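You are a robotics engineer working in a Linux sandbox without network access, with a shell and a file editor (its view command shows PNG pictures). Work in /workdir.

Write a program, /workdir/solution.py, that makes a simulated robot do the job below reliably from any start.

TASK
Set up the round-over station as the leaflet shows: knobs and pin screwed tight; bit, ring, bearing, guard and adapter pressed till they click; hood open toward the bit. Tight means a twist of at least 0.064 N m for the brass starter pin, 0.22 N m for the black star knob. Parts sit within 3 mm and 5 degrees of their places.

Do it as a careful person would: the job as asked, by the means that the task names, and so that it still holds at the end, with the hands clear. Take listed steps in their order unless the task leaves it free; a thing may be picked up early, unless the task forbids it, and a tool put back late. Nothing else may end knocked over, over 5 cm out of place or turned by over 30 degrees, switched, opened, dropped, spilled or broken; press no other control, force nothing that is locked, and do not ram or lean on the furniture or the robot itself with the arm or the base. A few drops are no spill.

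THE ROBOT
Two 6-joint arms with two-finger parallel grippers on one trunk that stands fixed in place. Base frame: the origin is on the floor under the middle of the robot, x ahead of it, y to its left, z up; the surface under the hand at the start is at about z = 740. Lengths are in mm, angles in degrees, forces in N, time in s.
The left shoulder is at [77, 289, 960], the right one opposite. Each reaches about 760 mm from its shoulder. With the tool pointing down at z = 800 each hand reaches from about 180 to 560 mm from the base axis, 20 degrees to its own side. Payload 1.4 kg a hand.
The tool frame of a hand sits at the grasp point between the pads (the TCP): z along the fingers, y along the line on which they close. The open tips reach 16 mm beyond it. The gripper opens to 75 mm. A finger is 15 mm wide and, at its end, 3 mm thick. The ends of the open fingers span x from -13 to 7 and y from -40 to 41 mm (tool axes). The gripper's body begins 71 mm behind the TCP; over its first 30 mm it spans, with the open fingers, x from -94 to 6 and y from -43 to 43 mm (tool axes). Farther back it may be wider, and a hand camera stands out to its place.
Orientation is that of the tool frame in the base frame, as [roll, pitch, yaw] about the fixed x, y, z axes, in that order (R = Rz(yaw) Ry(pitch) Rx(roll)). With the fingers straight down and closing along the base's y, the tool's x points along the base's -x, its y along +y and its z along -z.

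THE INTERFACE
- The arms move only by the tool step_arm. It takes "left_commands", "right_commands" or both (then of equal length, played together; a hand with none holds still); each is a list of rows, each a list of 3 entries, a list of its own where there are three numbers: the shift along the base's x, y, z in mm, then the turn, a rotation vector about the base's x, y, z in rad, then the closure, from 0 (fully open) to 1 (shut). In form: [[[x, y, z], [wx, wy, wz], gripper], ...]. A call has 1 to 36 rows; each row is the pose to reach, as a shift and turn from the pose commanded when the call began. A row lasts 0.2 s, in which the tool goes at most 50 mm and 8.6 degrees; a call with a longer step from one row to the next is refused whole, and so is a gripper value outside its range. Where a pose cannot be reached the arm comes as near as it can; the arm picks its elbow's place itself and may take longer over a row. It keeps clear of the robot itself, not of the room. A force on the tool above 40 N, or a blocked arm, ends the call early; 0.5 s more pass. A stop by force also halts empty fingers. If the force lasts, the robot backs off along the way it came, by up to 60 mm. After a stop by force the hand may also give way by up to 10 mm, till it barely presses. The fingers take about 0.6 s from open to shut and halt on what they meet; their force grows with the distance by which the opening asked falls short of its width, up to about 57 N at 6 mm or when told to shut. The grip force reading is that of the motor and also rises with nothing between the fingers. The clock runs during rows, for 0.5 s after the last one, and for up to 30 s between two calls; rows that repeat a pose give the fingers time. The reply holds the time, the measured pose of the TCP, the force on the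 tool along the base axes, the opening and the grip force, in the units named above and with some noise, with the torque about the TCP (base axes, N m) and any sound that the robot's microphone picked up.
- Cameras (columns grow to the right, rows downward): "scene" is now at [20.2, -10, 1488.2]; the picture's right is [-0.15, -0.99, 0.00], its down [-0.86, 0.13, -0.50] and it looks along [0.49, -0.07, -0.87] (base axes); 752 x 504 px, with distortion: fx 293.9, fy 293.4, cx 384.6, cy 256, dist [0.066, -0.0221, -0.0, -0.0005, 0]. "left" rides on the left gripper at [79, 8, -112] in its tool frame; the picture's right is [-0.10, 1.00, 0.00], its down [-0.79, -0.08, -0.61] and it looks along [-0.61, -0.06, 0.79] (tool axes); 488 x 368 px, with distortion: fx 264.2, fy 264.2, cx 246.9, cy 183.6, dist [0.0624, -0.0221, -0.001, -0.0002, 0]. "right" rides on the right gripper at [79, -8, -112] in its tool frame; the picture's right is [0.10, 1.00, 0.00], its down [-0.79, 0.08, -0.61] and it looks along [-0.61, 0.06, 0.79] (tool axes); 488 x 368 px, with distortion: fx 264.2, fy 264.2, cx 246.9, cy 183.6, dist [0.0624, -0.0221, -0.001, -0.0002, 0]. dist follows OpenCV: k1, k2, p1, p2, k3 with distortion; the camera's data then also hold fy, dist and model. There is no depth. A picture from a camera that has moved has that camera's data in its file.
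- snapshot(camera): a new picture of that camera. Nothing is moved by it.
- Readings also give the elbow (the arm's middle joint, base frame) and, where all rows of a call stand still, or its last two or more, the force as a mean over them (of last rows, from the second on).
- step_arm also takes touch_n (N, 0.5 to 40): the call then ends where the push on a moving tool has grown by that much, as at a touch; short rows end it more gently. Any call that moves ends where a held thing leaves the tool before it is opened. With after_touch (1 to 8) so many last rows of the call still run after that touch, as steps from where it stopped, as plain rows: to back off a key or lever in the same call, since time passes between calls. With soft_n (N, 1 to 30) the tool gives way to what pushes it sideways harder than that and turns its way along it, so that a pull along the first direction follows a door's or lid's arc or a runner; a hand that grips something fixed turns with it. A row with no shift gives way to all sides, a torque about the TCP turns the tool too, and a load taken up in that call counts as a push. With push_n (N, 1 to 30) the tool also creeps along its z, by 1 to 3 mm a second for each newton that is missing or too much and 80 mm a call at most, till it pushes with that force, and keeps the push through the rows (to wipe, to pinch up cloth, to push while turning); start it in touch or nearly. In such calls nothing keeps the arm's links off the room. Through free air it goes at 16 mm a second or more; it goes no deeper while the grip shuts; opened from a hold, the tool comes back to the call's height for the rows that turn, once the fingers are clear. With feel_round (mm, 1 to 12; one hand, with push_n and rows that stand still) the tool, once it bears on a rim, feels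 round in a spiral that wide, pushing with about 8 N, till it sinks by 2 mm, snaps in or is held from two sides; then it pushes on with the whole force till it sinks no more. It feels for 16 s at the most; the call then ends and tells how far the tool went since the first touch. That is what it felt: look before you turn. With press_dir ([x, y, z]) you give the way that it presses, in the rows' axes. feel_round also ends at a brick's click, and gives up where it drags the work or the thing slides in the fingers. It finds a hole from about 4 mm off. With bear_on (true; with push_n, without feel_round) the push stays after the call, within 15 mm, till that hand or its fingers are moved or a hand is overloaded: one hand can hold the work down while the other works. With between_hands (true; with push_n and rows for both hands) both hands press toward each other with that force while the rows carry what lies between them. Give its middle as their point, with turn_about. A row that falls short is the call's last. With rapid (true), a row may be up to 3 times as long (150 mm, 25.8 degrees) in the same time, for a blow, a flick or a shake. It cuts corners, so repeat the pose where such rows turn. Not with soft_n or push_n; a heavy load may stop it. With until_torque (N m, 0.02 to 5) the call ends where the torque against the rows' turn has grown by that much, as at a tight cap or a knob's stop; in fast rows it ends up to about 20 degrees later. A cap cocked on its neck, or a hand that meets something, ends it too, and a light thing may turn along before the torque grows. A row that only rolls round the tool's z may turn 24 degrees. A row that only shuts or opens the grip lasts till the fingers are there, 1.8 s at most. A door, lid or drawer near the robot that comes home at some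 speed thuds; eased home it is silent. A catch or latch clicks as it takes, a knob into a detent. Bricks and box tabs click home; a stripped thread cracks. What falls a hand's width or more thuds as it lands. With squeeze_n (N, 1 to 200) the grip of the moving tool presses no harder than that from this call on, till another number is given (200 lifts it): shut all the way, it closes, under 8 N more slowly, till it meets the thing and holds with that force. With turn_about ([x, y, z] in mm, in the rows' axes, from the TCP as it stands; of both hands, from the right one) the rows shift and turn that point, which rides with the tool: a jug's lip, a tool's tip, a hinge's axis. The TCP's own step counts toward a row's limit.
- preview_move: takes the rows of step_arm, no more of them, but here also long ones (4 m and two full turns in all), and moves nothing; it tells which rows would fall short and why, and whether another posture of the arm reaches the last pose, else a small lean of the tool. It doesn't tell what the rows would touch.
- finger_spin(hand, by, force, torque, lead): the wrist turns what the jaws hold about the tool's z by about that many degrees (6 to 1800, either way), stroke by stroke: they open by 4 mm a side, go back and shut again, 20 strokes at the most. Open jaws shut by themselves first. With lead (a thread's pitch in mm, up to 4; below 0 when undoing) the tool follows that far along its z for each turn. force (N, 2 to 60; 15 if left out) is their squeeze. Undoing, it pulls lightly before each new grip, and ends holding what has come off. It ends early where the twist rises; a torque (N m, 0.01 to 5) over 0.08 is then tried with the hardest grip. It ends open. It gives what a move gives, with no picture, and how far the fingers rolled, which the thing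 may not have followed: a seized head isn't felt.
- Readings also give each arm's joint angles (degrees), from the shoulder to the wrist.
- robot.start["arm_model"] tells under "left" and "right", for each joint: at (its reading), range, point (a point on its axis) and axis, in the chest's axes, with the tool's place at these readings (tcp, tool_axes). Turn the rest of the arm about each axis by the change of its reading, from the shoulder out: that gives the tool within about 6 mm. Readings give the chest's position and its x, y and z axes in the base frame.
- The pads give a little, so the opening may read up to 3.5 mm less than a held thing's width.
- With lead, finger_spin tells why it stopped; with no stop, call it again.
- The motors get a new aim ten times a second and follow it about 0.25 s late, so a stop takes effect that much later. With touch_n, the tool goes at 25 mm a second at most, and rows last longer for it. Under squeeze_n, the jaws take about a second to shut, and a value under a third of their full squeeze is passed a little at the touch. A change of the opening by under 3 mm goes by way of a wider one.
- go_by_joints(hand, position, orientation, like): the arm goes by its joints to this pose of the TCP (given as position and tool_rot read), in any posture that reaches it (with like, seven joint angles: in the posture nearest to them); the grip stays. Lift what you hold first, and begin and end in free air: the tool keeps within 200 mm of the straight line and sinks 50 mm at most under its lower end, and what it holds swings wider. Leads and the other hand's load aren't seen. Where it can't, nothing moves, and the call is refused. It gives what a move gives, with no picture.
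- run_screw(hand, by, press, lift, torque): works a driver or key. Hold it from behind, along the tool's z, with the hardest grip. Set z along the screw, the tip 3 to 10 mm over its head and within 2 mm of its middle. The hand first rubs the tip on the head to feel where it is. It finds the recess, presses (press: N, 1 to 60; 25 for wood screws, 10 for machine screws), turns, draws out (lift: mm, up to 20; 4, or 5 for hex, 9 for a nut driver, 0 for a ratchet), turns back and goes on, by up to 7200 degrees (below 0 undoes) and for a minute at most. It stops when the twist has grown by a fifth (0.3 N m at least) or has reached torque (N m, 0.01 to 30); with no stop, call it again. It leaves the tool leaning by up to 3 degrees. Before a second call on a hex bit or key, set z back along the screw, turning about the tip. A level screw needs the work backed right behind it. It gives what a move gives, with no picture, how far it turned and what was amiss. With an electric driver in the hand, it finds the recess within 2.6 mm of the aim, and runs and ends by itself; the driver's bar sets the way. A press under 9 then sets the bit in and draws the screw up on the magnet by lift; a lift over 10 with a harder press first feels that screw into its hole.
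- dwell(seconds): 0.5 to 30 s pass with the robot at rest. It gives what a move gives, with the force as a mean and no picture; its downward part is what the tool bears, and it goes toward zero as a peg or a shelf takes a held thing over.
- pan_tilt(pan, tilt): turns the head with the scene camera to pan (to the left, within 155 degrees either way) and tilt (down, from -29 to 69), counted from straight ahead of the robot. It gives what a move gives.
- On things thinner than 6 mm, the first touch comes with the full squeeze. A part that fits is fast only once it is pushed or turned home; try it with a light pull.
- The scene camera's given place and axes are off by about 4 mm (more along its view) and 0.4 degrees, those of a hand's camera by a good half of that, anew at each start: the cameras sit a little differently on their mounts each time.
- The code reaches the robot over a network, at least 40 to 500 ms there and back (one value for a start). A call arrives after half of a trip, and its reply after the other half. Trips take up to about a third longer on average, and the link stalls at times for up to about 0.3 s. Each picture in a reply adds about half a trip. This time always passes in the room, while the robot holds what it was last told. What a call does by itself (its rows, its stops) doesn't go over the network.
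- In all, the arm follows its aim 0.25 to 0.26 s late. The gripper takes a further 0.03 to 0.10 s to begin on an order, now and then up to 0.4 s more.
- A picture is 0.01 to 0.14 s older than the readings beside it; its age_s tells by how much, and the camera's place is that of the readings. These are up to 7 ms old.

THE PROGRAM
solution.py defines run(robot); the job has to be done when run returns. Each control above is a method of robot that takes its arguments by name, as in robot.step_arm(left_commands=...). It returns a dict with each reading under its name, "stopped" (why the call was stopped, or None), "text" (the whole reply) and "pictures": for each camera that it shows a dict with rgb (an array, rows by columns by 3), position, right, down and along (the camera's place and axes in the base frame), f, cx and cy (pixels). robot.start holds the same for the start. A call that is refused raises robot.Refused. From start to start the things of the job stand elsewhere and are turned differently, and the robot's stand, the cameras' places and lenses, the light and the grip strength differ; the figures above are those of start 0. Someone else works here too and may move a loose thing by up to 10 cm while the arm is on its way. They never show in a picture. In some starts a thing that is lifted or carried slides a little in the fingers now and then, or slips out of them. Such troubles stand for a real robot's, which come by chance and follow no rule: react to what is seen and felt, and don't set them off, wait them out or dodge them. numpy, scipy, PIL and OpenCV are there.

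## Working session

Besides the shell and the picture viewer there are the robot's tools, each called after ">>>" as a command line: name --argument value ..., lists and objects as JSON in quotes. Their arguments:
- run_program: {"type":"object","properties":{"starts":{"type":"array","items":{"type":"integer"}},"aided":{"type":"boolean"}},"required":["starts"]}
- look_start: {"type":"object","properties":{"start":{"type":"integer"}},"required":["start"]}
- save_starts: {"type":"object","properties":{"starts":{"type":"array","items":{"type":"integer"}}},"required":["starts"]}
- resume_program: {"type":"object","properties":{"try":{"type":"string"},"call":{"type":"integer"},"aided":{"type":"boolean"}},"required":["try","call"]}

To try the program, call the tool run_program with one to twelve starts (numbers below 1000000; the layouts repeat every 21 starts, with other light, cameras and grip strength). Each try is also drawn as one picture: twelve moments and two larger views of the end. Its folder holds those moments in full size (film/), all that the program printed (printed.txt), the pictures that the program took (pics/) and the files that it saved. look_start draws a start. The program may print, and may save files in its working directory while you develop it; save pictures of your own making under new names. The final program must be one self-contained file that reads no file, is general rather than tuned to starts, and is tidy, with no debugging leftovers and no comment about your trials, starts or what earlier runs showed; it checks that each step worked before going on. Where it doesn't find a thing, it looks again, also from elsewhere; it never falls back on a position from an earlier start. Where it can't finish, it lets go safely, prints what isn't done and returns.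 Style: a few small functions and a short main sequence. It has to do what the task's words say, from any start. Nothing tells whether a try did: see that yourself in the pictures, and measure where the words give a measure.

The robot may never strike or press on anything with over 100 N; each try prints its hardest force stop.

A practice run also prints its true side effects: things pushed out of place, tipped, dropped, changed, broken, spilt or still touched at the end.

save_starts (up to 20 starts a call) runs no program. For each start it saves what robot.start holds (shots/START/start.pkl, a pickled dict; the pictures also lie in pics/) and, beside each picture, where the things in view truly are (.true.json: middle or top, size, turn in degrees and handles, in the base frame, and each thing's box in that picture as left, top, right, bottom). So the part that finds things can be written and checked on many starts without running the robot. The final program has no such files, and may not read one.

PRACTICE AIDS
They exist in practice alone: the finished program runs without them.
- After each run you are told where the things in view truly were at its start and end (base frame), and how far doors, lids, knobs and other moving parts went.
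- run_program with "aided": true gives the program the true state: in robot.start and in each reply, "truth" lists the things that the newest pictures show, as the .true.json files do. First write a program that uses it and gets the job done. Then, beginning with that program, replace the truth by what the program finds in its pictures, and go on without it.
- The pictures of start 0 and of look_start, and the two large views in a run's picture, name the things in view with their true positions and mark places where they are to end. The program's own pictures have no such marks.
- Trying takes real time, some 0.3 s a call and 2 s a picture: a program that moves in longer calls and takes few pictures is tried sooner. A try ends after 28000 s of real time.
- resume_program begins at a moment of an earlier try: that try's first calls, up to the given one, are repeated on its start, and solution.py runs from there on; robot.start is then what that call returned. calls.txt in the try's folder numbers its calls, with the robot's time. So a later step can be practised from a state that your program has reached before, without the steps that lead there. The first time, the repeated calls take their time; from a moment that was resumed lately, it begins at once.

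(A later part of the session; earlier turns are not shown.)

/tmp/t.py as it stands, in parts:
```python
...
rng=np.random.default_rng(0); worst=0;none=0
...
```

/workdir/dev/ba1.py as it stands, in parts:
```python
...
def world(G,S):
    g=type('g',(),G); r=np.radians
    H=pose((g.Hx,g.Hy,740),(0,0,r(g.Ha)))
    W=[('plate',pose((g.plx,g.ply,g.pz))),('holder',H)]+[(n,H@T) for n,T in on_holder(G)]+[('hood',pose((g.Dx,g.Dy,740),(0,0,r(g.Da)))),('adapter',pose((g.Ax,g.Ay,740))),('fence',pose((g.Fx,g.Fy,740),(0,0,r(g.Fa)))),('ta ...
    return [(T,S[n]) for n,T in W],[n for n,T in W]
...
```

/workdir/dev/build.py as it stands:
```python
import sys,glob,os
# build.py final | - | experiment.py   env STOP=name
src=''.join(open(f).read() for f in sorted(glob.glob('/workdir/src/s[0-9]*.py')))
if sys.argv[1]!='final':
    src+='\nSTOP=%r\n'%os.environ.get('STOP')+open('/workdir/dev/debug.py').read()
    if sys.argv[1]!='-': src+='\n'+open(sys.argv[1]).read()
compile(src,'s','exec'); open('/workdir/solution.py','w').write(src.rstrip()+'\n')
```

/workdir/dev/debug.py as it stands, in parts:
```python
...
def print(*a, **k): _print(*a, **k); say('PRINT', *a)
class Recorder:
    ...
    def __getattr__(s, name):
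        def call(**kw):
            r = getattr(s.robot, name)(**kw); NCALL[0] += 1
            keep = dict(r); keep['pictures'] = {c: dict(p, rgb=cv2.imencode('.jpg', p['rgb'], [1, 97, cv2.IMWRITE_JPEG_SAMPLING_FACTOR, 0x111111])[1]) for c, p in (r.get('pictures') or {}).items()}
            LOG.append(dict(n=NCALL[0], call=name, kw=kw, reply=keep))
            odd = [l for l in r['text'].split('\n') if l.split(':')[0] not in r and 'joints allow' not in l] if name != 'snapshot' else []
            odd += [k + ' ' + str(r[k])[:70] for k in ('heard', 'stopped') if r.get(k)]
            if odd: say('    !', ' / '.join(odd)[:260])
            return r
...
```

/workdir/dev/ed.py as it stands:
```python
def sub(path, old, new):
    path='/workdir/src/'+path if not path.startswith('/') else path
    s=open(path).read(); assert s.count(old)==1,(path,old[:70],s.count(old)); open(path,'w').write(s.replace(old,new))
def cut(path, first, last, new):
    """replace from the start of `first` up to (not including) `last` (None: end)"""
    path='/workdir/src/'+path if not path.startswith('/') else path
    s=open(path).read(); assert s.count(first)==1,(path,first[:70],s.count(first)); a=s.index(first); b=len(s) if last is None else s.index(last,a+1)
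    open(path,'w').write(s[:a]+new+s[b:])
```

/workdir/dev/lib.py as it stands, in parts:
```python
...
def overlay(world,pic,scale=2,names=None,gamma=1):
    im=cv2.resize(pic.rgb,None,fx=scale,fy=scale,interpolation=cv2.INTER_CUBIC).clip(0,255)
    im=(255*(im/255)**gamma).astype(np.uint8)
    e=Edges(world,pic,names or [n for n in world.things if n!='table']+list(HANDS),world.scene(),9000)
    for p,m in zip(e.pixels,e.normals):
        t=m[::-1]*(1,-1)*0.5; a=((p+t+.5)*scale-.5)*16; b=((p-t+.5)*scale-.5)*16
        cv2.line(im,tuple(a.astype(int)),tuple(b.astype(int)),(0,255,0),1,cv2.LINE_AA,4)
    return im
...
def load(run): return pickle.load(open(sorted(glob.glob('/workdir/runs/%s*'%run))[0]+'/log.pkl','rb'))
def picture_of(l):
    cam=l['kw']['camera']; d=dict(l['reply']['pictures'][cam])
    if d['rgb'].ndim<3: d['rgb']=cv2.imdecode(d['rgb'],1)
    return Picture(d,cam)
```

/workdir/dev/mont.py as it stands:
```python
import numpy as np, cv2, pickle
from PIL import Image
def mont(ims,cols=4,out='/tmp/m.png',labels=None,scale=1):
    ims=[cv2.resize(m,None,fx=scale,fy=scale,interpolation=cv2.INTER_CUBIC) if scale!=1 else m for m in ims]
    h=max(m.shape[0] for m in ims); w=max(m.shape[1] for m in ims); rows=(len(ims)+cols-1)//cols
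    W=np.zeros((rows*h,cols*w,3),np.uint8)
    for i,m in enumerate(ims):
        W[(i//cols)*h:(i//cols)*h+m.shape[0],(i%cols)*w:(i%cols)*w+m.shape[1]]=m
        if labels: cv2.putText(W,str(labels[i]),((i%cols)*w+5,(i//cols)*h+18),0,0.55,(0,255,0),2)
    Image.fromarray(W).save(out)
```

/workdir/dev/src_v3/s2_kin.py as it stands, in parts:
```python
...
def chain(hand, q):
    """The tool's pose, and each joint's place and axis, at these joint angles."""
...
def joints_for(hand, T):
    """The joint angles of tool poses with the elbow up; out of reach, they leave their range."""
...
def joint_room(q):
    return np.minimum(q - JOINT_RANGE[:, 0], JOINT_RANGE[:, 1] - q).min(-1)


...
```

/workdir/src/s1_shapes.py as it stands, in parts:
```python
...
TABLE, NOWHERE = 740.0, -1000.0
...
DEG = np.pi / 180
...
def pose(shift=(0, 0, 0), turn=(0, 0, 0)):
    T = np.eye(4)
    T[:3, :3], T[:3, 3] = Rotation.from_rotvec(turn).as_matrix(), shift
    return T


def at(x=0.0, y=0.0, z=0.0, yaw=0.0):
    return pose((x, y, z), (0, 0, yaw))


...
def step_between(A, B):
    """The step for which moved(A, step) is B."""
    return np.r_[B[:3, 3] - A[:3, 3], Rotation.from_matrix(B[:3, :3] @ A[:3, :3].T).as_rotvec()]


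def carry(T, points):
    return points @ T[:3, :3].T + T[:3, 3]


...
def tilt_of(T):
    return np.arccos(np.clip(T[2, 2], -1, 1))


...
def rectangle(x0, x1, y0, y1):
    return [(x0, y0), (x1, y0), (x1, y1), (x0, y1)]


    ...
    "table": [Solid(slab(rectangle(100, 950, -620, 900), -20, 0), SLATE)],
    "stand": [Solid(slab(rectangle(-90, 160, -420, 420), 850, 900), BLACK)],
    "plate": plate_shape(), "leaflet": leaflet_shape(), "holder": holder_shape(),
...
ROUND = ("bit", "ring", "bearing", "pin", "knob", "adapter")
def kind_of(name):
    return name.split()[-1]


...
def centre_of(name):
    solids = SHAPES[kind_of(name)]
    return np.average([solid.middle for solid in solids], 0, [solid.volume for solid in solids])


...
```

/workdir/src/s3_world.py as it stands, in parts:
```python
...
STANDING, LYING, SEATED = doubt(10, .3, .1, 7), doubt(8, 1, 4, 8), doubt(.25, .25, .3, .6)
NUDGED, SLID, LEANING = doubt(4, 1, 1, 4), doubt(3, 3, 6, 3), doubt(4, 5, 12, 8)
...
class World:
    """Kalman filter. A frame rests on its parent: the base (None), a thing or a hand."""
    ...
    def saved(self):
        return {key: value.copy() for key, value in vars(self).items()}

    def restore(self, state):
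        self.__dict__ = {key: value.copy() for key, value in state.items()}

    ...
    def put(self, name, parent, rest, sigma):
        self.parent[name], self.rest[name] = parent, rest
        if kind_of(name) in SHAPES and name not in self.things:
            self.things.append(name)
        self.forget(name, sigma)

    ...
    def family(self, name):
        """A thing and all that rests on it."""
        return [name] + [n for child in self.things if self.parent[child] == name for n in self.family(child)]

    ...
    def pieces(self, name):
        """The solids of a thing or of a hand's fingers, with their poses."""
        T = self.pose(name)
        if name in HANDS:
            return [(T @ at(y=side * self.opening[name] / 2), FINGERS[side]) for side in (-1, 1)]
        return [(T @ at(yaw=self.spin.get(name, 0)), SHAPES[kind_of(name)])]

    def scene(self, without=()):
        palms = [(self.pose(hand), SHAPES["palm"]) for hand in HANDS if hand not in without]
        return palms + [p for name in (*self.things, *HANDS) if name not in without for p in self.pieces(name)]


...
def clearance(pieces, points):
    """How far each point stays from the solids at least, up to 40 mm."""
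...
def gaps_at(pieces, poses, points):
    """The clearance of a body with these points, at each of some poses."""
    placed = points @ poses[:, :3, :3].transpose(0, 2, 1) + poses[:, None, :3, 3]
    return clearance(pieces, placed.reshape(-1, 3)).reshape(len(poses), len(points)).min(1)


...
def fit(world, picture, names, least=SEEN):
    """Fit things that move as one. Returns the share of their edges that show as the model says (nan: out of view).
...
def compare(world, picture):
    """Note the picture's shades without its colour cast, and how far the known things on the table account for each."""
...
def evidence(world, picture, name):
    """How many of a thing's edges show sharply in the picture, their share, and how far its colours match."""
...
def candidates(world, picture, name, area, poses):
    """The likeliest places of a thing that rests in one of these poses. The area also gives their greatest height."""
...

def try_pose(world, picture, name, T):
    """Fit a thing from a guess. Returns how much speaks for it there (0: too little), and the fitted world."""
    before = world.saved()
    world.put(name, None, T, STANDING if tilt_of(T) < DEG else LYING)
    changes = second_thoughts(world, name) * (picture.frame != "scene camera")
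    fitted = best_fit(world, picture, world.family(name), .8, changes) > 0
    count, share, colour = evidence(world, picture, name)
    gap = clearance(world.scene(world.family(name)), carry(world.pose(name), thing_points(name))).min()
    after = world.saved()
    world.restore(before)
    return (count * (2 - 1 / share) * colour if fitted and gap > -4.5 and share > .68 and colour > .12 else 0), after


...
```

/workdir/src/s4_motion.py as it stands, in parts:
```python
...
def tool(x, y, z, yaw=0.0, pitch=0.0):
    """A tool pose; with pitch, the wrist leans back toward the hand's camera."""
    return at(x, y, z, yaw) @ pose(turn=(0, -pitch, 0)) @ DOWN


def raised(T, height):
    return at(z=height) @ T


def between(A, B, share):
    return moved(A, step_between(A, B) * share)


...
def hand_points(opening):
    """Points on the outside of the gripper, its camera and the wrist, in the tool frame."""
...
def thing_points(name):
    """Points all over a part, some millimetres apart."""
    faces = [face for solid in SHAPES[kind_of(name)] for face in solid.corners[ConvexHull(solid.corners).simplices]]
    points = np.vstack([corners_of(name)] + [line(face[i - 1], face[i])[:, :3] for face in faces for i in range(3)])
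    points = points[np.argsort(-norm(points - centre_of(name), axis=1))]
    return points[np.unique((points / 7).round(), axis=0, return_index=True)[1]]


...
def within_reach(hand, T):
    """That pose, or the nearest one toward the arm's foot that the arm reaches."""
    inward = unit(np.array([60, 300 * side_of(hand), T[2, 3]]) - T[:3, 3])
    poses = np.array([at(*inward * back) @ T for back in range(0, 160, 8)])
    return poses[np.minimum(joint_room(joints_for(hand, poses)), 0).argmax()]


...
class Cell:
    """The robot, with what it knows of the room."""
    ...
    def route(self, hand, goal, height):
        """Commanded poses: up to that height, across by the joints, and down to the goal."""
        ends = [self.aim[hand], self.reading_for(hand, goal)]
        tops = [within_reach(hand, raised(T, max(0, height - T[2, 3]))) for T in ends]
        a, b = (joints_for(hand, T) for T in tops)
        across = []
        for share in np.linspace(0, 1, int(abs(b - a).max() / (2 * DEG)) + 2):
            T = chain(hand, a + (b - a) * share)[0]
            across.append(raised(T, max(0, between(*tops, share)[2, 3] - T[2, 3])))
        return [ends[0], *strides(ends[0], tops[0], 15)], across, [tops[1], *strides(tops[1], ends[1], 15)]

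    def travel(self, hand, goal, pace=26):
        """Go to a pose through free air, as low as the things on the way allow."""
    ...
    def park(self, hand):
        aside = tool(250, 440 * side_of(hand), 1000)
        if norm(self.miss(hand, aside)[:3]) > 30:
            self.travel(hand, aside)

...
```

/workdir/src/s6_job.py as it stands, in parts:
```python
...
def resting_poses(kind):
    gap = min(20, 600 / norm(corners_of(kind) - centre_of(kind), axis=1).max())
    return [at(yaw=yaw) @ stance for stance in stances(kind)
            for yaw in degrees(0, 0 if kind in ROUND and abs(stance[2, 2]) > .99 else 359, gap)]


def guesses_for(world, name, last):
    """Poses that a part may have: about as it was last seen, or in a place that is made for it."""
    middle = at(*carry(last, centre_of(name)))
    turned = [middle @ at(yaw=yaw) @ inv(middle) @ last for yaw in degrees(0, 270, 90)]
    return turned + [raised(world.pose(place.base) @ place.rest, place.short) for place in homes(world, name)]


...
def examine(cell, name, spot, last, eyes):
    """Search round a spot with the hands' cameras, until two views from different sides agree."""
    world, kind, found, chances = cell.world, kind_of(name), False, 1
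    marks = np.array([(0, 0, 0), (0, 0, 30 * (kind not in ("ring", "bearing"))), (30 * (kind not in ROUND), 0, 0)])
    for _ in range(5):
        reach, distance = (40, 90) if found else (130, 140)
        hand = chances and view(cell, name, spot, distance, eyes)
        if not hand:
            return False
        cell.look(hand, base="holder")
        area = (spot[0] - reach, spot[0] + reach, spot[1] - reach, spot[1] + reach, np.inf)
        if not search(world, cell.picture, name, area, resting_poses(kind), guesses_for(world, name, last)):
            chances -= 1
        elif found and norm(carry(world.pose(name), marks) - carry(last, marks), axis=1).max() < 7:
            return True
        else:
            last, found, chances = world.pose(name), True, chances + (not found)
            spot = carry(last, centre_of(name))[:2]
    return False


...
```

View /tmp/m.png

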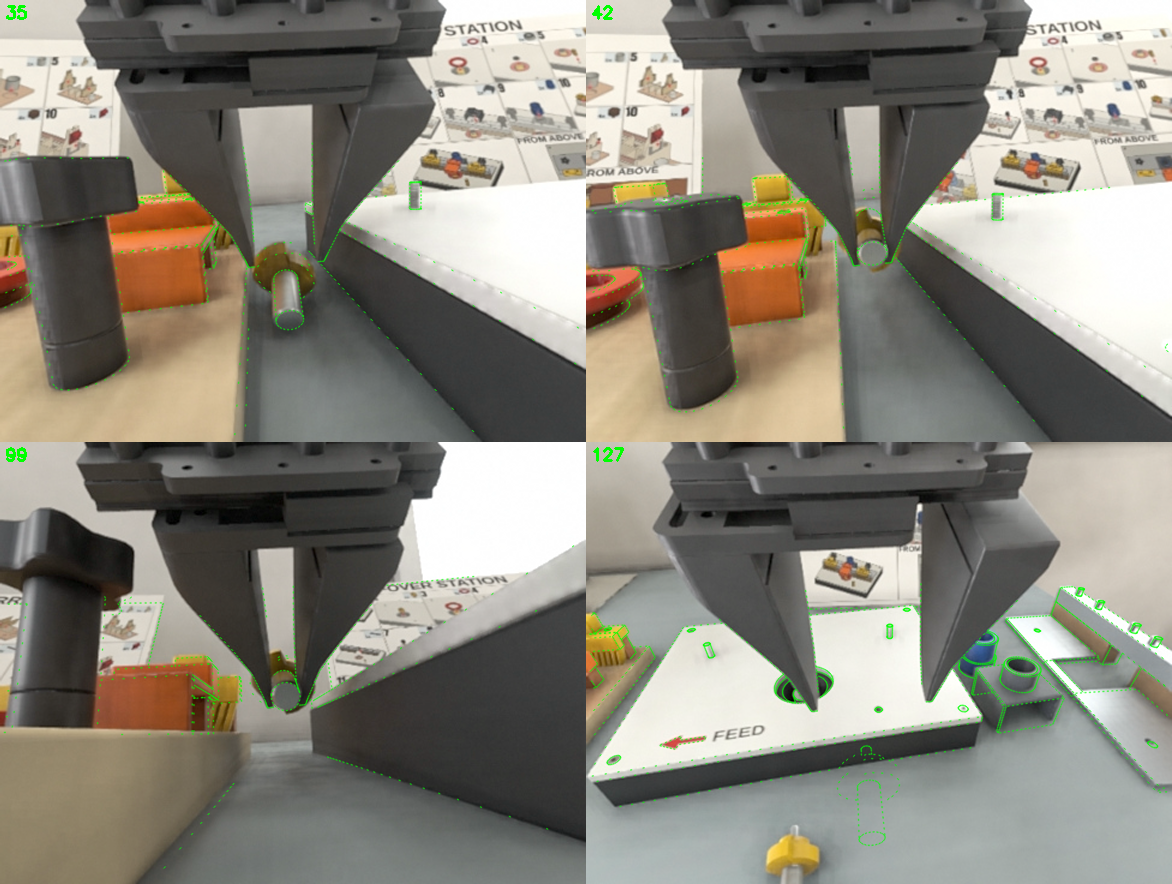

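```bash
cd /workdir/dev; python3 - <<'E'
from lib import *
L=load('020_start12')
for l in L:
    if l['n'] in (101,102,103,104,105,110,115,120,121,122,123,124):
        r=l['reply']; rows=l['kw']['left_commands']; print(l['n'],len(rows),np.round(rows[-1][0],1),r['left_position'],r['left_tool_rot'],r['left_joint angles'],r['left_wrist_force'],r.get('left_mean force'),r['left_opening'])
E
```

```text
101 36 [-197.4 -228.1  193.2] [318.9, -21.4, 977.2] [178.4, 44.0, 176.7] [61.4, 13.7, 0.0, 95.1, 45.6, 127.2, 50.0] [0.2, 0.0, 0.1] None 11.3
102 13 [   0.     0.  -160.2] [319.4, -21.6, 844.0] [179.3, 44.4, 177.6] [61.4, 23.2, 0.0, 115.0, 15.7, 127.3, 50.4] [-0.7, -0.3, 0.2] None 11.3
103 4 [ 0. -0. -3.] [319.8, -22.3, 844.0] [179.5, 44.5, 177.8] [61.4, 23.2, 0.0, 115.0, 15.5, 127.3, 50.4] [-0.1, 0.1, 0.6] [-0.23, -0.02, 0.07] 11.3
104 4 [-0.  0. -3.] [319.8, -22.2, 843.9] [179.5, 44.5, 177.8] [61.4, 23.2, 0.0, 115.0, 15.5, 127.3, 50.4] [-0.5, 0.1, -0.2] None 11.3
105 4 [ 0. -0. -3.] [319.8, -22.1, 843.8] [179.5, 44.5, 177.8] [61.4, 23.2, 0.0, 115.0, 15.5, 127.3, 50.4] [-0.5, 0.4, 0.1] None 11.3
110 4 [ 0.  0. -3.] [319.7, -21.8, 843.3] [179.4, 44.5, 177.7] [61.4, 23.3, 0.0, 115.1, 15.5, 127.3, 50.4] [-0.7, -0.3, 0.5] None 11.3
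115 4 [ 0.  0. -3.] [319.7, -21.6, 843.0] [179.4, 44.5, 177.7] [61.4, 23.3, 0.0, 115.1, 15.4, 127.4, 50.4] [-0.4, 0.5, -0.3] None 11.3
120 4 [ 0.  0. -3.] [319.7, -21.8, 843.2] [179.3, 44.5, 177.7] [61.4, 23.3, 0.0, 115.1, 15.4, 127.4, 50.4] [-0.6, -0.1, 0.6] [-0.19, 0.11, -0.63] 11.3
121 4 [ 0.  0. -3.] [319.6, -21.9, 841.8] [179.3, 44.5, 177.6] [61.4, 23.6, 0.0, 115.1, 15.3, 127.4, 50.4] [-0.1, 2.0, 0.2] [-0.24, 1.08, -0.37] 11.3
122 4 [ 0. -0. -3.] [320.3, -22.1, 840.5] [179.5, 44.4, 177.8] [61.3, 23.8, 0.0, 115.2, 14.8, 127.2, 50.3] [0.0, 1.9, 5.9] [-0.02, 0.64, 5.13] 11.3
123 4 [ 0.  0. -3.] [319.0, -24.0, 838.3] [179.9, 43.9, 177.6] [61.3, 24.0, 0.0, 115.2, 14.5, 126.5, 50.1] [0.6, 1.4, 10.0] [0.55, 0.82, 9.74] 11.3
124 3 [0. 0. 0.] [319.3, -23.8, 838.3] [179.9, 43.9, 177.6] [61.3, 24.0, 0.0, 115.2, 14.5, 126.5, 50.1] [0.5, 1.7, 9.5] [0.01, 1.2, 10.47] 28.4
```

```bash
cd /workdir/dev; python3 - <<'E'
from lib import *
import collections
L=load('020_start12')
l=[l for l in L if l['n']==102][0]; print([x for x in l['reply']['text'].split('\n') if not x.startswith(('left_','right_','chest','head'))]); print(l['reply']['left_elbow'])
keys=collections.Counter()
for d in sorted(glob.glob('/workdir/runs/01[89]*')+glob.glob('/workdir/runs/02*')):
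    try: L=pickle.load(open(d+'/log.pkl','rb'))
    except Exception: continue
    for l in L:
        for k in l['reply']: keys[k]+=1
print(keys)
E
```

```text
['time: 354.6', "left hand out of reach, approached as far as the arm can: row 7 (row 7: the arm would meet the robot's body; short by 11.0 mm and 0.0 degrees)", "left joints allow a turn about the tool's z of: [170.0, -60.0]", 'stops so far: 4, the hardest at 48 N']
[119.3, 191.5, 1204.1]
Counter({'stopped': 8069, 'text': 8069, 'truth': 8069, 'pictures': 8069, 'time': 6684, 'left_position': 6684, 'left_tool_rot': 6684, 'left_wrist_force': 6684, 'left_wrist_torque': 6684, 'left_opening': 6684, 'left_finger_force': 6684, 'left_joint angles': 6684, 'left_elbow': 6684, 'right_position': 6684, 'right_tool_rot': 6684, 'right_wrist_force': 6684, 'right_wrist_torque': 6684, 'right_opening': 6684, 'right_finger_force': 6684, 'right_joint angles': 6684, 'right_elbow': 6684, 'chest position': 6684, 'chest axes': 6684, 'head pan, tilt': 6684, 'left_mean force': 6503, 'right_mean force': 6503, "left joints allow a turn about the tool's z of": 4049, "right joints allow a turn about the tool's z of": 2611, 'taken': 1385, 'stops so far': 207, 'heard': 55, 'left hand out of reach, approached as far as the arm can': 15, 'stopped in row 6 (left hand)': 9, 'stopped in row 5 (left hand)': 8, 'left_still pressing with': 7, 'stopped in row 7 (left hand)': 6, 'right hand out of reach, approached as far as the arm can': 5, 'stopped in row 3 (right hand)': 3, 'stopped in row 4 (left hand)': 3, 'stopped in row 20 (right hand)': 3, 'stopped in row 19 (left hand)': 3, 'stopped in row 3 (left hand)': 2, 'stopped in row 7 (right hand)': 2, 'stopped in row 16 (left hand)': 2, 'stopped in row 2 (left hand)': 2, 'stopped in row 19 (right hand)':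 2, 'stopped in row 18 (right hand)': 2, 'stopped in row 17 (right hand)': 2, 'stopped in row 14 (right hand)': 2, 'stopped in row 6 (right hand)': 2, 'stopped in row 8 (right hand)': 2, 'stopped in row 16 (right hand)': 1, 'stopped in row 8 (left hand)': 1, 'stopped in row 1 (left hand)': 1, 'stopped in row 15 (right hand)': 1, 'stopped in row 5 (right hand)': 1, 'stopped in row 9 (left hand)': 1, 'stopped in row 12 (right hand)': 1, 'stopped in row 13 (right hand)': 1, 'stopped in row 13 (left hand)': 1, 'stopped in row 9 (right hand)': 1, 'stopped in row 20 (left hand)': 1, 'stopped in row 10 (right hand)': 1, 'stopped in row 15 (left hand)': 1, 'stopped in row 10 (left hand)': 1, 'stopped in row 31 (left hand)': 1})
```

```bash
cd /workdir/dev; python3 - <<'E'
from lib import *
for d in sorted(glob.glob('/workdir/runs/01[89]*')+glob.glob('/workdir/runs/02*')):
    try: L=pickle.load(open(d+'/log.pkl','rb'))
    except Exception: continue
    for l in L:
        for k,v in l['reply'].items():
            if 'out of reach' in k:
                h=k.split()[0]; r=l['reply']; print(d[-11:],l['n'],h,np.round(r[h+'_position']),np.round(r[h+'_joint angles']),v[-95:])
E
sed -i "s/odd += \[k + ' ' + str(r\[k\])\[:70\] for k in ('heard', 'stopped') if r.get(k)\]/odd += [k[:12] + ' ' + str(r[k])[-100 if 'reach' in k else 0:][:100 if 'reach' in k else 70] for k in r if (k in ('heard', 'stopped') or 'out of reach' in k) and r[k]]/" debug.py; grep -n "odd +=" debug.py | cut -c1-80
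cat > e9.py <<'E'
def run(robot):
    cell = Cell(robot); rng = np.random.default_rng(0); out = []
    cell.park('right'); cell.travel('left', tool(380, 150, 1000))
    while len(out) < 500:
        T = tool(rng.uniform(200, 430), rng.uniform(-200, 520), rng.uniform(750, 900), rng.uniform(-130, 130) * DEG, rng.uniform(-50, 65) * DEG) @ at(yaw=0)
        q = joints_for('left', T); top = within_reach('left', raised(T, 60))
        if joint_room(q) < 2 * DEG or joint_room(joints_for('left', top)) < 0: continue
        if carry(T, hand_points(30))[:, 0].min() > 260 and rng.uniform() < .9: continue
        legs = cell.route('left', T, 1000); path = legs[1][::6] + [legs[1][-1], legs[2][len(legs[2]) // 2], T]
        rows = [[s[:3].tolist(), s[3:].tolist(), .6] for s in (step_between(cell.aim['left'], P) for P in path)]
        try: text = robot.preview_move(left_commands=rows[-36:])['text']
        except robot.Refused as e: text = 'REFUSED ' + str(e)
        out.append((T, len(rows), text))
    pickle.dump(out, open('pre.pkl', 'wb'))
E
python3 build.py e9.py
```

```text
/018_start2 189 right [ 433. -140.  806.] [ 32.  33.   0. 105.  30. 126.  67.] row 1 (row 1: the arm can't take that pose from this posture; short by 0.0 mm and 3.0 degrees)
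/018_start2 193 right [ 435. -142.  806.] [ 32.  34.   0. 103.  32. 126.  67.] row 1 (row 1: the arm can't take that pose from this posture; short by 0.0 mm and 4.0 degrees)
/019_start0 658 right [498. -18. 912.] [ 34.  62.   0.  25.  85. 109.  80.] row 29 (row 29: joint 4 at its end (1 is at the shoulder); short by 9.0 mm and 0.0 degrees)
/019_start2 224 right [ 512. -459.  887.] [-18.  66.   0.  22.  87.  89. -17.] row 7 (row 7: joint 4 at its end (1 is at the shoulder); short by 7.0 mm and 0.0 degrees)
020_start12 102 left [319. -22. 844.] [ 61.  23.   0. 115.  16. 127.  50.] row 7 (row 7: the arm would meet the robot's body; short by 11.0 mm and 0.0 degrees)
020_start12 103 left [320. -22. 844.] [ 61.  23.   0. 115.  16. 127.  50.] row 4 (row 4: the arm would meet the robot's body; short by 3.0 mm and 0.0 degrees)
020_start12 104 left [320. -22. 844.] [ 61.  23.   0. 115.  16. 127.  50.] row 2 (row 2: the arm would meet the robot's body; short by 3.0 mm and 0.0 degrees)
020_start12 105 left [320. -22. 844.] [ 61.  23.   0. 115.  16. 127.  50.] row 3 (row 3: the arm would meet the robot's body; short by 3.0 mm and 0.0 degrees)
020_start12 106 left [320. -22. 844.] [ 61.  23.   0. 115.  16. 127.  50.] row 2 (row 2: the arm would meet the robot's body; short by 3.0 mm and 0.0 degrees)
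020_start12 108 left [320. -22. 844.] [ 61.  23.   0. 115.  16. 127.  50.] row 2 (row 2: the arm would meet the robot's body; short by 3.0 mm and 0.0 degrees)
020_start12 110 left [320. -22. 843.] [ 61.  23.   0. 115.  16. 127.  50.] row 2 (row 2: the arm would meet the robot's body; short by 4.0 mm and 0.0 degrees)
020_start12 112 left [320. -22. 843.] [ 61.  23.   0. 115.  15. 127.  50.] row 3 (row 3: the arm would meet the robot's body; short by 3.0 mm and 0.0 degrees)
020_start12 114 left [320. -22. 843.] [ 61.  23.   0. 115.  15. 127.  50.] row 4 (row 4: the arm would meet the robot's body; short by 3.0 mm and 0.0 degrees)
020_start12 115 left [320. -22. 843.] [ 61.  23.   0. 115.  15. 127.  50.] row 2 (row 2: the arm would meet the robot's body; short by 3.0 mm and 0.0 degrees)
020_start12 116 left [320. -22. 843.] [ 61.  23.   0. 115.  15. 127.  50.] row 3 (row 3: the arm would meet the robot's body; short by 3.0 mm and 0.0 degrees)
020_start12 117 left [320. -22. 843.] [ 61.  23.   0. 115.  15. 127.  50.] row 4 (row 4: the arm would meet the robot's body; short by 3.0 mm and 0.0 degrees)
020_start12 118 left [320. -22. 843.] [ 61.  23.   0. 115.  15. 127.  50.] row 2 (row 2: the arm would meet the robot's body; short by 3.0 mm and 0.0 degrees)
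020_start12 119 left [320. -22. 843.] [ 61.  23.   0. 115.  15. 127.  50.] row 4 (row 4: the arm would meet the robot's body; short by 3.0 mm and 0.0 degrees)
/020_start2 35 left [ 419.   76. 1022.] [ 35.  38.   0.  43.  87.  95. -11.] row 25 (row 25: joint 4 at its end (1 is at the shoulder); short by 8.0 mm and 2.0 degrees)
/020_start2 126 right [342. -88. 796.] [30. 68.  0. 55. 87. 79. 18.] row 6 (row 6: joint 4 at its end (1 is at the shoulder); short by 6.0 mm and 0.0 degrees)
21:            odd += [k[:12] + ' ' + str(r[k])[-100 if 'reach' in k else 0:][:1
```

>>> run_program --starts '[0]' --aided true

```text
start 0: the program ran to its end; ended at 103 s after 502 calls; force stops 0; side effects: none; picture: runs/021_start0/film.png
truly, at the start (base frame, mm): aluminium fence middle [552.0, -369.0, 769.0], turned 4.0 degrees; grey dust hood middle [360.0, -235.0, 767.0], turned -78.0 degrees; yellow featherboard middle [523.0, 307.0, 786.0], turned -83.0 degrees; yellow featherboard middle [533.0, 225.0, 786.0], turned -83.0 degrees; yellow round-over bit middle [334.0, 290.0, 769.0], turned -83.0 degrees; red insert ring middle [452.0, 297.0, 769.0], turned -83.0 degrees; guide bearing middle [346.0, 195.0, 767.0], turned -83.0 degrees; brass starter pin middle [340.0, 242.0, 769.0], turned -83.0 degrees; orange bit guard middle [463.0, 218.0, 777.0], turned -83.0 degrees; blue hose adapter middle [605.0, -148.0, 762.0], turned -111.0 degrees; black star knob middle [388.0, 289.0, 786.0], turned -83.0 degrees; black star knob middle [398.0, 209.0, 786.0], turned -83.0 degrees; drilled bit holder middle [435.0, 254.0, 763.0], turned -83.0 degrees; brown slat middle [513.0, 407.0, 760.0], turned 0.0 degrees; red slat middle [513.0, 440.0, 760.0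], turned 0.0 degrees
truly, at the end (base frame, mm): aluminium fence middle [552.0, -369.0, 769.0], turned 4.0 degrees; grey dust hood middle [360.0, -235.0, 767.0], turned -78.0 degrees; yellow featherboard middle [523.0, 307.0, 786.0], turned -83.0 degrees; yellow featherboard middle [533.0, 225.0, 786.0], turned -83.0 degrees; yellow round-over bit middle [334.0, 290.0, 769.0], turned -83.0 degrees; red insert ring middle [452.0, 297.0, 769.0], turned -83.0 degrees; guide bearing middle [346.0, 195.0, 767.0], turned -83.0 degrees; brass starter pin middle [340.0, 242.0, 769.0], turned -83.0 degrees; orange bit guard middle [463.0, 218.0, 777.0], turned -83.0 degrees; blue hose adapter middle [605.0, -148.0, 762.0], turned -111.0 degrees; black star knob middle [388.0, 289.0, 786.0], turned -83.0 degrees; black star knob middle [398.0, 209.0, 786.0], turned -83.0 degrees; drilled bit holder middle [435.0, 254.0, 763.0], turned -83.0 degrees; brown slat middle [513.0, 407.0, 760.0], turned 0.0 degrees; red slat middle [513.0, 440.0, 760.0], turned 0.0 degrees; cream slat middle [513.0, 473.0, 760.0], turned 0.0 degrees
```

```bash
cd /workdir/dev; cat > pre.py <<'E'
from lib import *
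import re,collections
D=pickle.load(open('/workdir/runs/021_start0/pre.pkl','rb'))
print(D[0][2][:300]); 
kinds=collections.Counter(); rows=[]
for T,n,text in D:
    m=re.findall(r'row (\d+): ([^;]*);',text)
    why=m[-1][1][:30] if m else 'ok'; kinds[why]+=1; rows.append((T,n,m,text))
print(kinds)
print([r[3][:420] for r in rows if 'body' in r[3]][:3])
E
python3 pre.py
```

```text
every row is in reach
Counter({'ok': 373, 'joint 4 at its end (1 is at th': 85, "the arm would meet the robot's": 42})
["left hand would fall short: row 8 (row 8: the arm would meet the robot's body; short by 67.0 mm and 0.0 degrees; no clear posture reaches the last pose from here)", "left hand would fall short: row 8 (row 8: the arm would meet the robot's body; short by 11.0 mm and 0.0 degrees; no clear posture reaches the last pose from here; it does with the tool turned by [-9.0, 9.0, -7.0] degrees about the base axes)", "left hand would fall short: row 10 (row 10: the arm would meet the robot's body; short by 35.0 mm and 0.0 degrees; no clear posture reaches the last pose from here; it does with the tool turned by [-16.0, 21.0, -15.0] degrees about the base axes)"]
```

```bash
cd /workdir/dev; cat > pre.py <<'E'
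from lib import *
import re,collections
D=pickle.load(open('/workdir/runs/021_start0/pre.pkl','rb'))
w=World(); stand=w.pieces('stand'); out=[]
for T,n,text in D:
    m=re.findall(r'row (\d+): ([^;]*); short by ([\d.]+)',text)
    body=[x for x in m if 'body' in x[1]]; j4=[x for x in m if 'joint 4' in x[1]]
    q=joints_for('left',T); links=chain('left',q)[1][:,:3,3]
    g=gaps_at(stand,T[None],hand_points(30))[0]
    out.append((bool(body),g,T,links,float(body[0][2]) if body else 0,n,int(body[0][0]) if body else 0,j4,q))
B=[o for o in out if o[0]]; G=[o for o in out if not o[0] and not o[7]]
print('body: gaps',sorted(int(o[1]) for o in B)); print('ok with gap<0',sum(o[1]<-.5 for o in G),len(G))
for o in sorted(B,key=lambda o:o[4])[:22]:
    T=o[2]; print('short %d row %d/%d gap %d'%(o[4],o[6],o[5],o[1]),'tcp',T[:3,3].round(),'j4',o[3][3].round(),'j5',o[3][4].round(),'cam',carry(T,np.array([80,0,-112])).round(),'back',carry(T,np.array([-94,0,-86])).round())
J=[o for o in out if o[7]]; print(collections.Counter((int(o[7][0][0])-o[5]) for o in J), [ (o[8][3]/DEG).round() for o in J if int(o[7][0][0])==o[5]])
E
python3 pre.py
```

```text
body: gaps [-24, -24, -23, -23, -23, -21, -21, -20, -19, -18, -18, -18, -17, -16, -16, -15, -15, -13, -9, -9, -8, -7, -7, -7, -4, -3, -3, -2, -2, -1, 2, 3, 4, 4, 6, 6, 8, 13, 15, 15, 16, 20]
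ok with gap<0 43 373
short 4 row 9/9 gap -16 tcp [229.  68. 847.] j4 [ 135.  178. 1044.] j5 [163. 132. 993.] cam [131. 163. 865.] back [229.  68. 975.]
short 7 row 9/10 gap -23 tcp [294.  33. 769.] j4 [147. 124. 930.] j5 [173.  71. 885.] cam [164.  74. 750.] back [263.  43. 892.]
short 8 row 7/8 gap -7 tcp [200. -64. 751.] j4 [183. -12. 989.] j5 [194. -39. 921.] cam [171.  51. 822.] back [ 213. -114.  867.]
short 9 row 7/7 gap -17 tcp [287. 168. 834.] j4 [ 195.  156. 1056.] j5 [212. 139. 986.] cam [162. 119. 862.] back [297. 172. 961.]
short 10 row 10/11 gap -23 tcp [243. 196. 782.] j4 [143. 110. 969.] j5 [135. 128. 897.] cam [127. 124. 762.] back [215. 178. 905.]
short 11 row 8/8 gap -13 tcp [306. 346. 825.] j4 [ 185.  326. 1036.] j5 [232. 336. 980.] cam [173. 328. 858.] back [322. 348. 951.]
short 15 row 7/7 gap -21 tcp [252. 277. 766.] j4 [ 234.  278. 1010.] j5 [250. 276. 938.] cam [162. 219. 852.] back [308. 314. 874.]
short 21 row 13/13 gap 15 tcp [268. 214. 771.] j4 [ 242.  178. 1012.] j5 [242. 178. 938.] cam [315. 278. 884.] back [212. 138. 857.]
short 21 row 8/8 gap -15 tcp [231. 318. 796.] j4 [ 206.  281. 1036.] j5 [216. 280. 963.] cam [186. 202. 856.] back [246. 356. 916.]
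short 21 row 9/9 gap -15 tcp [278.  86. 848.] j4 [ 148.  186. 1027.] j5 [184. 140. 981.] cam [159. 155. 849.] back [265.  93. 975.]
short 22 row 7/7 gap -19 tcp [236.  85. 825.] j4 [ 141.  111. 1043.] j5 [152.  86. 974.] cam [101.  87. 849.] back [243.  85. 952.]
short 27 row 12/12 gap -8 tcp [218. 430. 796.] j4 [ 146.  444. 1026.] j5 [152. 454. 953.] cam [ 94. 475. 833.] back [237. 423. 922.]
short 32 row 8/9 gap -7 tcp [228. 227. 900.] j4 [ 172.  357. 1071.] j5 [169. 356. 997.] cam [ 223.  238. 1037.] back [175. 343. 904.]
short 33 row 7/8 gap -2 tcp [275. 283. 768.] j4 [195. 287. 999.] j5 [231. 283. 935.] cam [150. 285. 826.] back [314. 282. 890.]
short 34 row 8/9 gap 13 tcp [203. 262. 880.] j4 [ 150.  277. 1118.] j5 [ 179.  270. 1050.] cam [ 90. 297. 951.] back [253. 246. 996.]
short 35 row 10/10 gap 3 tcp [245. 382. 823.] j4 [ 181.  489. 1020.] j5 [174. 477. 948.] cam [255. 369. 960.] back [171. 481. 853.]
short 35 row 8/8 gap -21 tcp [ 271. -197.  828.] j4 [ 171.  -92. 1019.] j5 [ 185. -141.  965.] cam [ 156. -122.  834.] back [ 264. -192.  955.]
short 35 row 15/15 gap -9 tcp [211. 455. 832.] j4 [ 181.  325. 1020.] j5 [195. 328. 947.] cam [212. 461. 969.] back [196. 330. 853.]
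short 36 row 8/8 gap -24 tcp [203. 188. 821.] j4 [ 174.  218. 1061.] j5 [194. 203. 992.] cam [142. 285. 897.] back [234. 140. 934.]
short 40 row 11/11 gap 4 tcp [204. 104. 833.] j4 [ 228.  176. 1062.] j5 [231. 173. 988.] cam [183.  51. 958.] back [243. 205. 900.]
short 41 row 10/10 gap -18 tcp [229. 274. 777.] j4 [ 188.  307. 1015.] j5 [207. 308. 944.] cam [162. 378. 837.] back [251. 239. 897.]
short 44 row 8/8 gap 6 tcp [ 313. -178.  811.] j4 [ 209. -148. 1023.] j5 [ 218. -174.  954.] cam [ 176. -173.  825.] back [ 311. -178.  938.]
Counter({-4: 21, -5: 18, -6: 17, -3: 12, -7: 8, -2: 5, -8: 4}) []
```

```bash
cd /workdir/dev; cat >> pre.py <<'E'
res=[]
PB=np.array([carry(o[2],hand_points(30)) for o in B]); PG=np.array([carry(o[2],hand_points(30)) for o in G])
for X in range(160,240,5):
  for z0 in range(740,870,20):
    for z1 in range(860,1060,20):
      for Y in (250,330,420,500,600):
        f=lambda P:((P[...,0]<X)&(P[...,2]>z0)&(P[...,2]<z1)&(abs(P[...,1])<Y)).any(1)
        res.append(((~f(PB)).sum(),f(PG).sum(),X,z0,z1,Y))
for k in range(0,8): print(sorted([tuple(map(int,r)) for r in res if r[0]==k],key=lambda r:r[1])[:3])
E
python3 pre.py | tail -8
```

```text
[(0, 72, 185, 840, 900, 420), (0, 77, 185, 820, 900, 420), (0, 78, 185, 800, 900, 420)]
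[(1, 74, 185, 860, 900, 500), (1, 75, 185, 860, 900, 600), (1, 76, 195, 800, 880, 420)]
[(2, 43, 185, 800, 860, 420), (2, 45, 185, 740, 860, 420), (2, 45, 185, 760, 860, 420)]
[(3, 37, 180, 800, 860, 420), (3, 40, 180, 740, 860, 420), (3, 40, 180, 760, 860, 420)]
[(4, 42, 185, 820, 860, 420), (4, 44, 175, 800, 880, 420), (4, 45, 185, 820, 860, 500)]
[(5, 30, 175, 800, 860, 420), (5, 32, 175, 740, 860, 420), (5, 32, 175, 760, 860, 420)]
[(6, 37, 185, 840, 860, 420), (6, 41, 170, 780, 880, 420), (6, 41, 185, 840, 860, 500)]
[(7, 28, 175, 820, 860, 420), (7, 31, 175, 820, 860, 500), (7, 32, 175, 820, 860, 600)]
```

```bash
cd /workdir/dev; cat > a.py <<'E'
from ed import *
sub('s1_shapes.py','rectangle(-90, 160, -420, 420), 850, 900)','rectangle(-90, 186, -425, 425), 830, 890)')
cut('s3_world.py','def try_pose(',None,'''Trial = namedtuple("Trial", "worth share fair pose world")


def try_pose(world, picture, name, T, sigma):
    """Fit a thing from a guess, and weigh what speaks for it there. It has to rest on something."""
    before = world.saved()
    world.put(name, None, T, sigma)
    fit(world, picture, world.family(name), 0)
    count, share, colour = evidence(world, picture, name)
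    gap = abs(clearance(world.scene(world.family(name)), carry(world.pose(name), thing_points(name))).min())
    worth = count * share ** 3 * colour / (1 + (gap / 6) ** 2) * (.85 if sigma is LEANING else 1)
    trial = Trial(worth, share, share > .68 and colour > .12 and gap < 6, world.pose(name), world.saved())
    world.restore(before)
    return trial


def search(world, picture, name, area, poses, guesses=(), tumbles=0):
    """Look for a thing all over an area, and at some guessed poses. Returns whether it was found.

    Unless one fits very well, the best ones are also tried tumbled: a part may lean on another.
    """
    before, rng, centre = world.saved(), np.random.default_rng(0), at(*centre_of(name))
    world.put(name, None, at(z=NOWHERE), STANDING)
    world.spin[name] = 0
    compare(world, picture)
    trials = [try_pose(world, picture, name, T, STANDING if tilt_of(T) < DEG else LYING)
              for T in (*guesses, *candidates(world, picture, name, area, poses))]
    for i in range(tumbles):
        trials.sort(key=lambda trial: -trial.worth)
        if trials[0].share < .9:
            turn = rng.normal(size=3) * (18, 18, 50 if kind_of(name) in ROUND else 18) * DEG
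            T = trials[i % 3 * (2 * i < tumbles)].pose @ centre @ at(yaw=turn[2]) @ pose(turn=(*turn[:2], 0)) @ inv(centre)
            trials.append(try_pose(world, picture, name, T, LEANING))
    fair = [trial for trial in trials if trial.fair]
    world.restore(max(fair, key=lambda trial: trial.worth).world if fair else before)
    return bool(fair)


''')
sub('s6_job.py','resting_poses(kind), guesses_for(world, name, last)):','resting_poses(kind), guesses_for(world, name, last), 50):')
sub('s4_motion.py','return poses[np.minimum(joint_room(joints_for(hand, poses)), 0).argmax()]','return poses[np.minimum(joint_room(joints_for(hand, poses)), 2 * DEG).argmax()]')
sub('s4_motion.py','''    poses = np.array([at(*inward * back) @ T for back in range(0, 160, 8)])
''','''    poses = np.tile(T, (40, 1, 1))
    poses[:, :3, 3] += np.outer(np.arange(0, 160, 4), inward)
''')
sub('s4_motion.py','across.append(raised(T, max(0, between(*tops, share)[2, 3] - T[2, 3])))','across.append(within_reach(hand, raised(T, max(0, between(*tops, share)[2, 3] - T[2, 3]))))')
E
python3 a.py; cat > se.py <<'E'
# se.py name run:n1,n2.. ... : offline search in hand pictures
from lib import *
import lib
name=sys.argv[1].replace('_',' '); TR=[]; _tp=try_pose; EV=[0]; _ev=evidence
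def ev(*a): EV[0]=_ev(*a); return EV[0]
def tp(world,picture,name,T,sigma):
    r=_tp(world,picture,name,T,sigma); TR.append((r.worth,r.share,EV[0][2],carry(r.pose,centre_of(name)),r.pose,r.fair,sigma is LEANING)); return r
lib.try_pose=tp; lib.evidence=ev; ims=[]
for arg in sys.argv[2:]:
  run,ns=arg.split(':'); N={l['n']:l for l in load(run)}
  for n in eval('[%s]'%ns):
    l=N[n]; w=World(); vars(w).update({k:v.copy() for k,v in l['before'].items()}); w.P=w.P.astype(float); pic=picture_of(l); h=l['kw']['camera']
    w.put(name,None,at(z=NOWHERE),STANDING)
    for f in ('plate','holder'): fit(w,pic,w.family(f))
    spot=carry(w.pose(h),np.array([0,0,130])); r=130
    t=time.time(); TR.clear(); ok=search(w,pic,name,(spot[0]-r,spot[0]+r,spot[1]-r,spot[1]+r,9e9),resting_poses(kind_of(name)),guesses_for(w,name,at(z=NOWHERE)),50)
    best=[]
    for x in sorted(TR,key=lambda t:-t[0]):
        if all(norm(x[3]-b[3])>8 or norm(x[4][:3,2]-b[4][:3,2])>.25 for b in best): best.append(x)
    print(run[4:],n,ok,'%.0fs'%(time.time()-t),' '.join('%s%d/%.2f/%.2f/%d,%d,%d,t%d%s'%('' if f else '-',a,s,c,*p,tilt_of(T)/DEG,'L'*le) for a,s,c,p,T,f,le in best[:3]), *['<%d %d %d t%d>'%(*t['centre'],t['tilt']) for t in l['reply'].get('truth') or [] if kind_of(name) in t['name'].split()[-1]],flush=True)
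    ims.append(overlay(w,pic,1.3,[name] if ok else ['plate','left'],.8)[::-1,::-1].copy())
mont(ims,3)
E
(python3 se.py bit 019_start3:19,21,23,25,29,33,37,40 > /tmp/o1 & python3 se.py bit 020_start2:19,21,68,70 020_start12:20,133,136 020_start1:21,25 > /tmp/o2; wait; cat /tmp/o1 /tmp/o2)
```

```text
start3 19 True 17s 16/0.88/0.42/496,282,774,t65 9/0.87/0.40/492,280,776,t78L 4/0.71/0.35/497,280,772,t90L <502 273 773 t67>
start3 21 True 9s 6/0.90/0.19/493,279,777,t70L -1/0.60/0.21/611,271,812,t130 -1/0.56/0.15/490,281,773,t68 <502 273 773 t67>
start3 23 False 13s -0/0.34/0.11/481,171,756,t70L -0/0.46/0.03/432,370,770,t0 -0/0.27/0.10/383,205,755,t68 <502 273 773 t67>
start3 25 True 16s 11/0.81/0.37/494,281,774,t72L 5/0.69/0.26/492,282,773,t67 3/0.68/0.24/493,276,774,t130 <502 273 773 t67>
start3 29 True 10s 5/0.90/0.20/494,278,773,t66 5/0.87/0.18/493,278,773,t66 4/0.76/0.18/492,258,784,t0 <502 273 773 t67>
start3 33 True 8s 13/0.91/0.37/496,281,773,t67 -1/0.65/0.19/573,174,812,t129 -0/0.56/0.13/507,274,775,t129 <502 273 773 t67>
start3 37 True 15s 3/0.76/0.22/495,281,773,t67 2/0.78/0.15/494,280,773,t65L 2/0.75/0.22/494,283,771,t94L <502 273 773 t67>
start3 40 False 19s -0/0.45/0.10/426,133,798,t156L -0/0.41/0.11/420,132,799,t159L -0/0.42/0.09/425,133,797,t137L <502 273 773 t67>
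start2 19 True 18s 17/0.87/0.45/499,218,785,t39L -8/0.88/0.44/505,221,776,t32L 5/0.72/0.43/497,219,785,t49L <501 219 782 t32>
start2 21 True 14s 16/0.84/0.47/501,220,780,t37L -7/0.90/0.56/507,218,774,t33L 6/0.72/0.39/508,218,772,t66L <501 219 782 t32>
start2 68 True 6s 10/0.91/0.26/322,-84,757,t129 -6/0.67/0.36/333,-82,755,t67 -4/0.64/0.29/333,-85,755,t68 <325 -85 756 t90>
start2 70 True 22s 19/0.89/0.44/327,-81,753,t89L 15/0.83/0.47/329,-82,754,t70L 10/0.81/0.33/322,-84,756,t131 <325 -85 756 t90>
start12 20 True 24s 23/0.90/0.38/532,201,755,t67 9/0.71/0.37/532,203,755,t68 8/0.80/0.34/533,201,752,t93L <532 203 755 t67>
start12 133 True 14s 25/0.93/0.44/339,30,754,t91L 13/0.79/0.47/338,29,755,t68 10/0.87/0.45/342,31,746,t84L <338 28 756 t90>
start12 136 True 7s 24/0.91/0.48/339,28,750,t86L 17/0.88/0.49/340,27,753,t69L 12/0.78/0.44/337,27,754,t101L <338 28 756 t90>
start1 21 True 7s 6/0.94/0.16/422,-67,797,t129 -1/0.80/0.04/429,-119,784,t131 -1/0.68/0.11/411,-73,797,t128 <423 -70 798 t130>
start1 25 True 15s 12/0.89/0.24/422,-68,796,t131 9/0.90/0.25/422,-69,794,t111L 3/0.70/0.19/419,-67,796,t143L <423 -70 798 t130>
```

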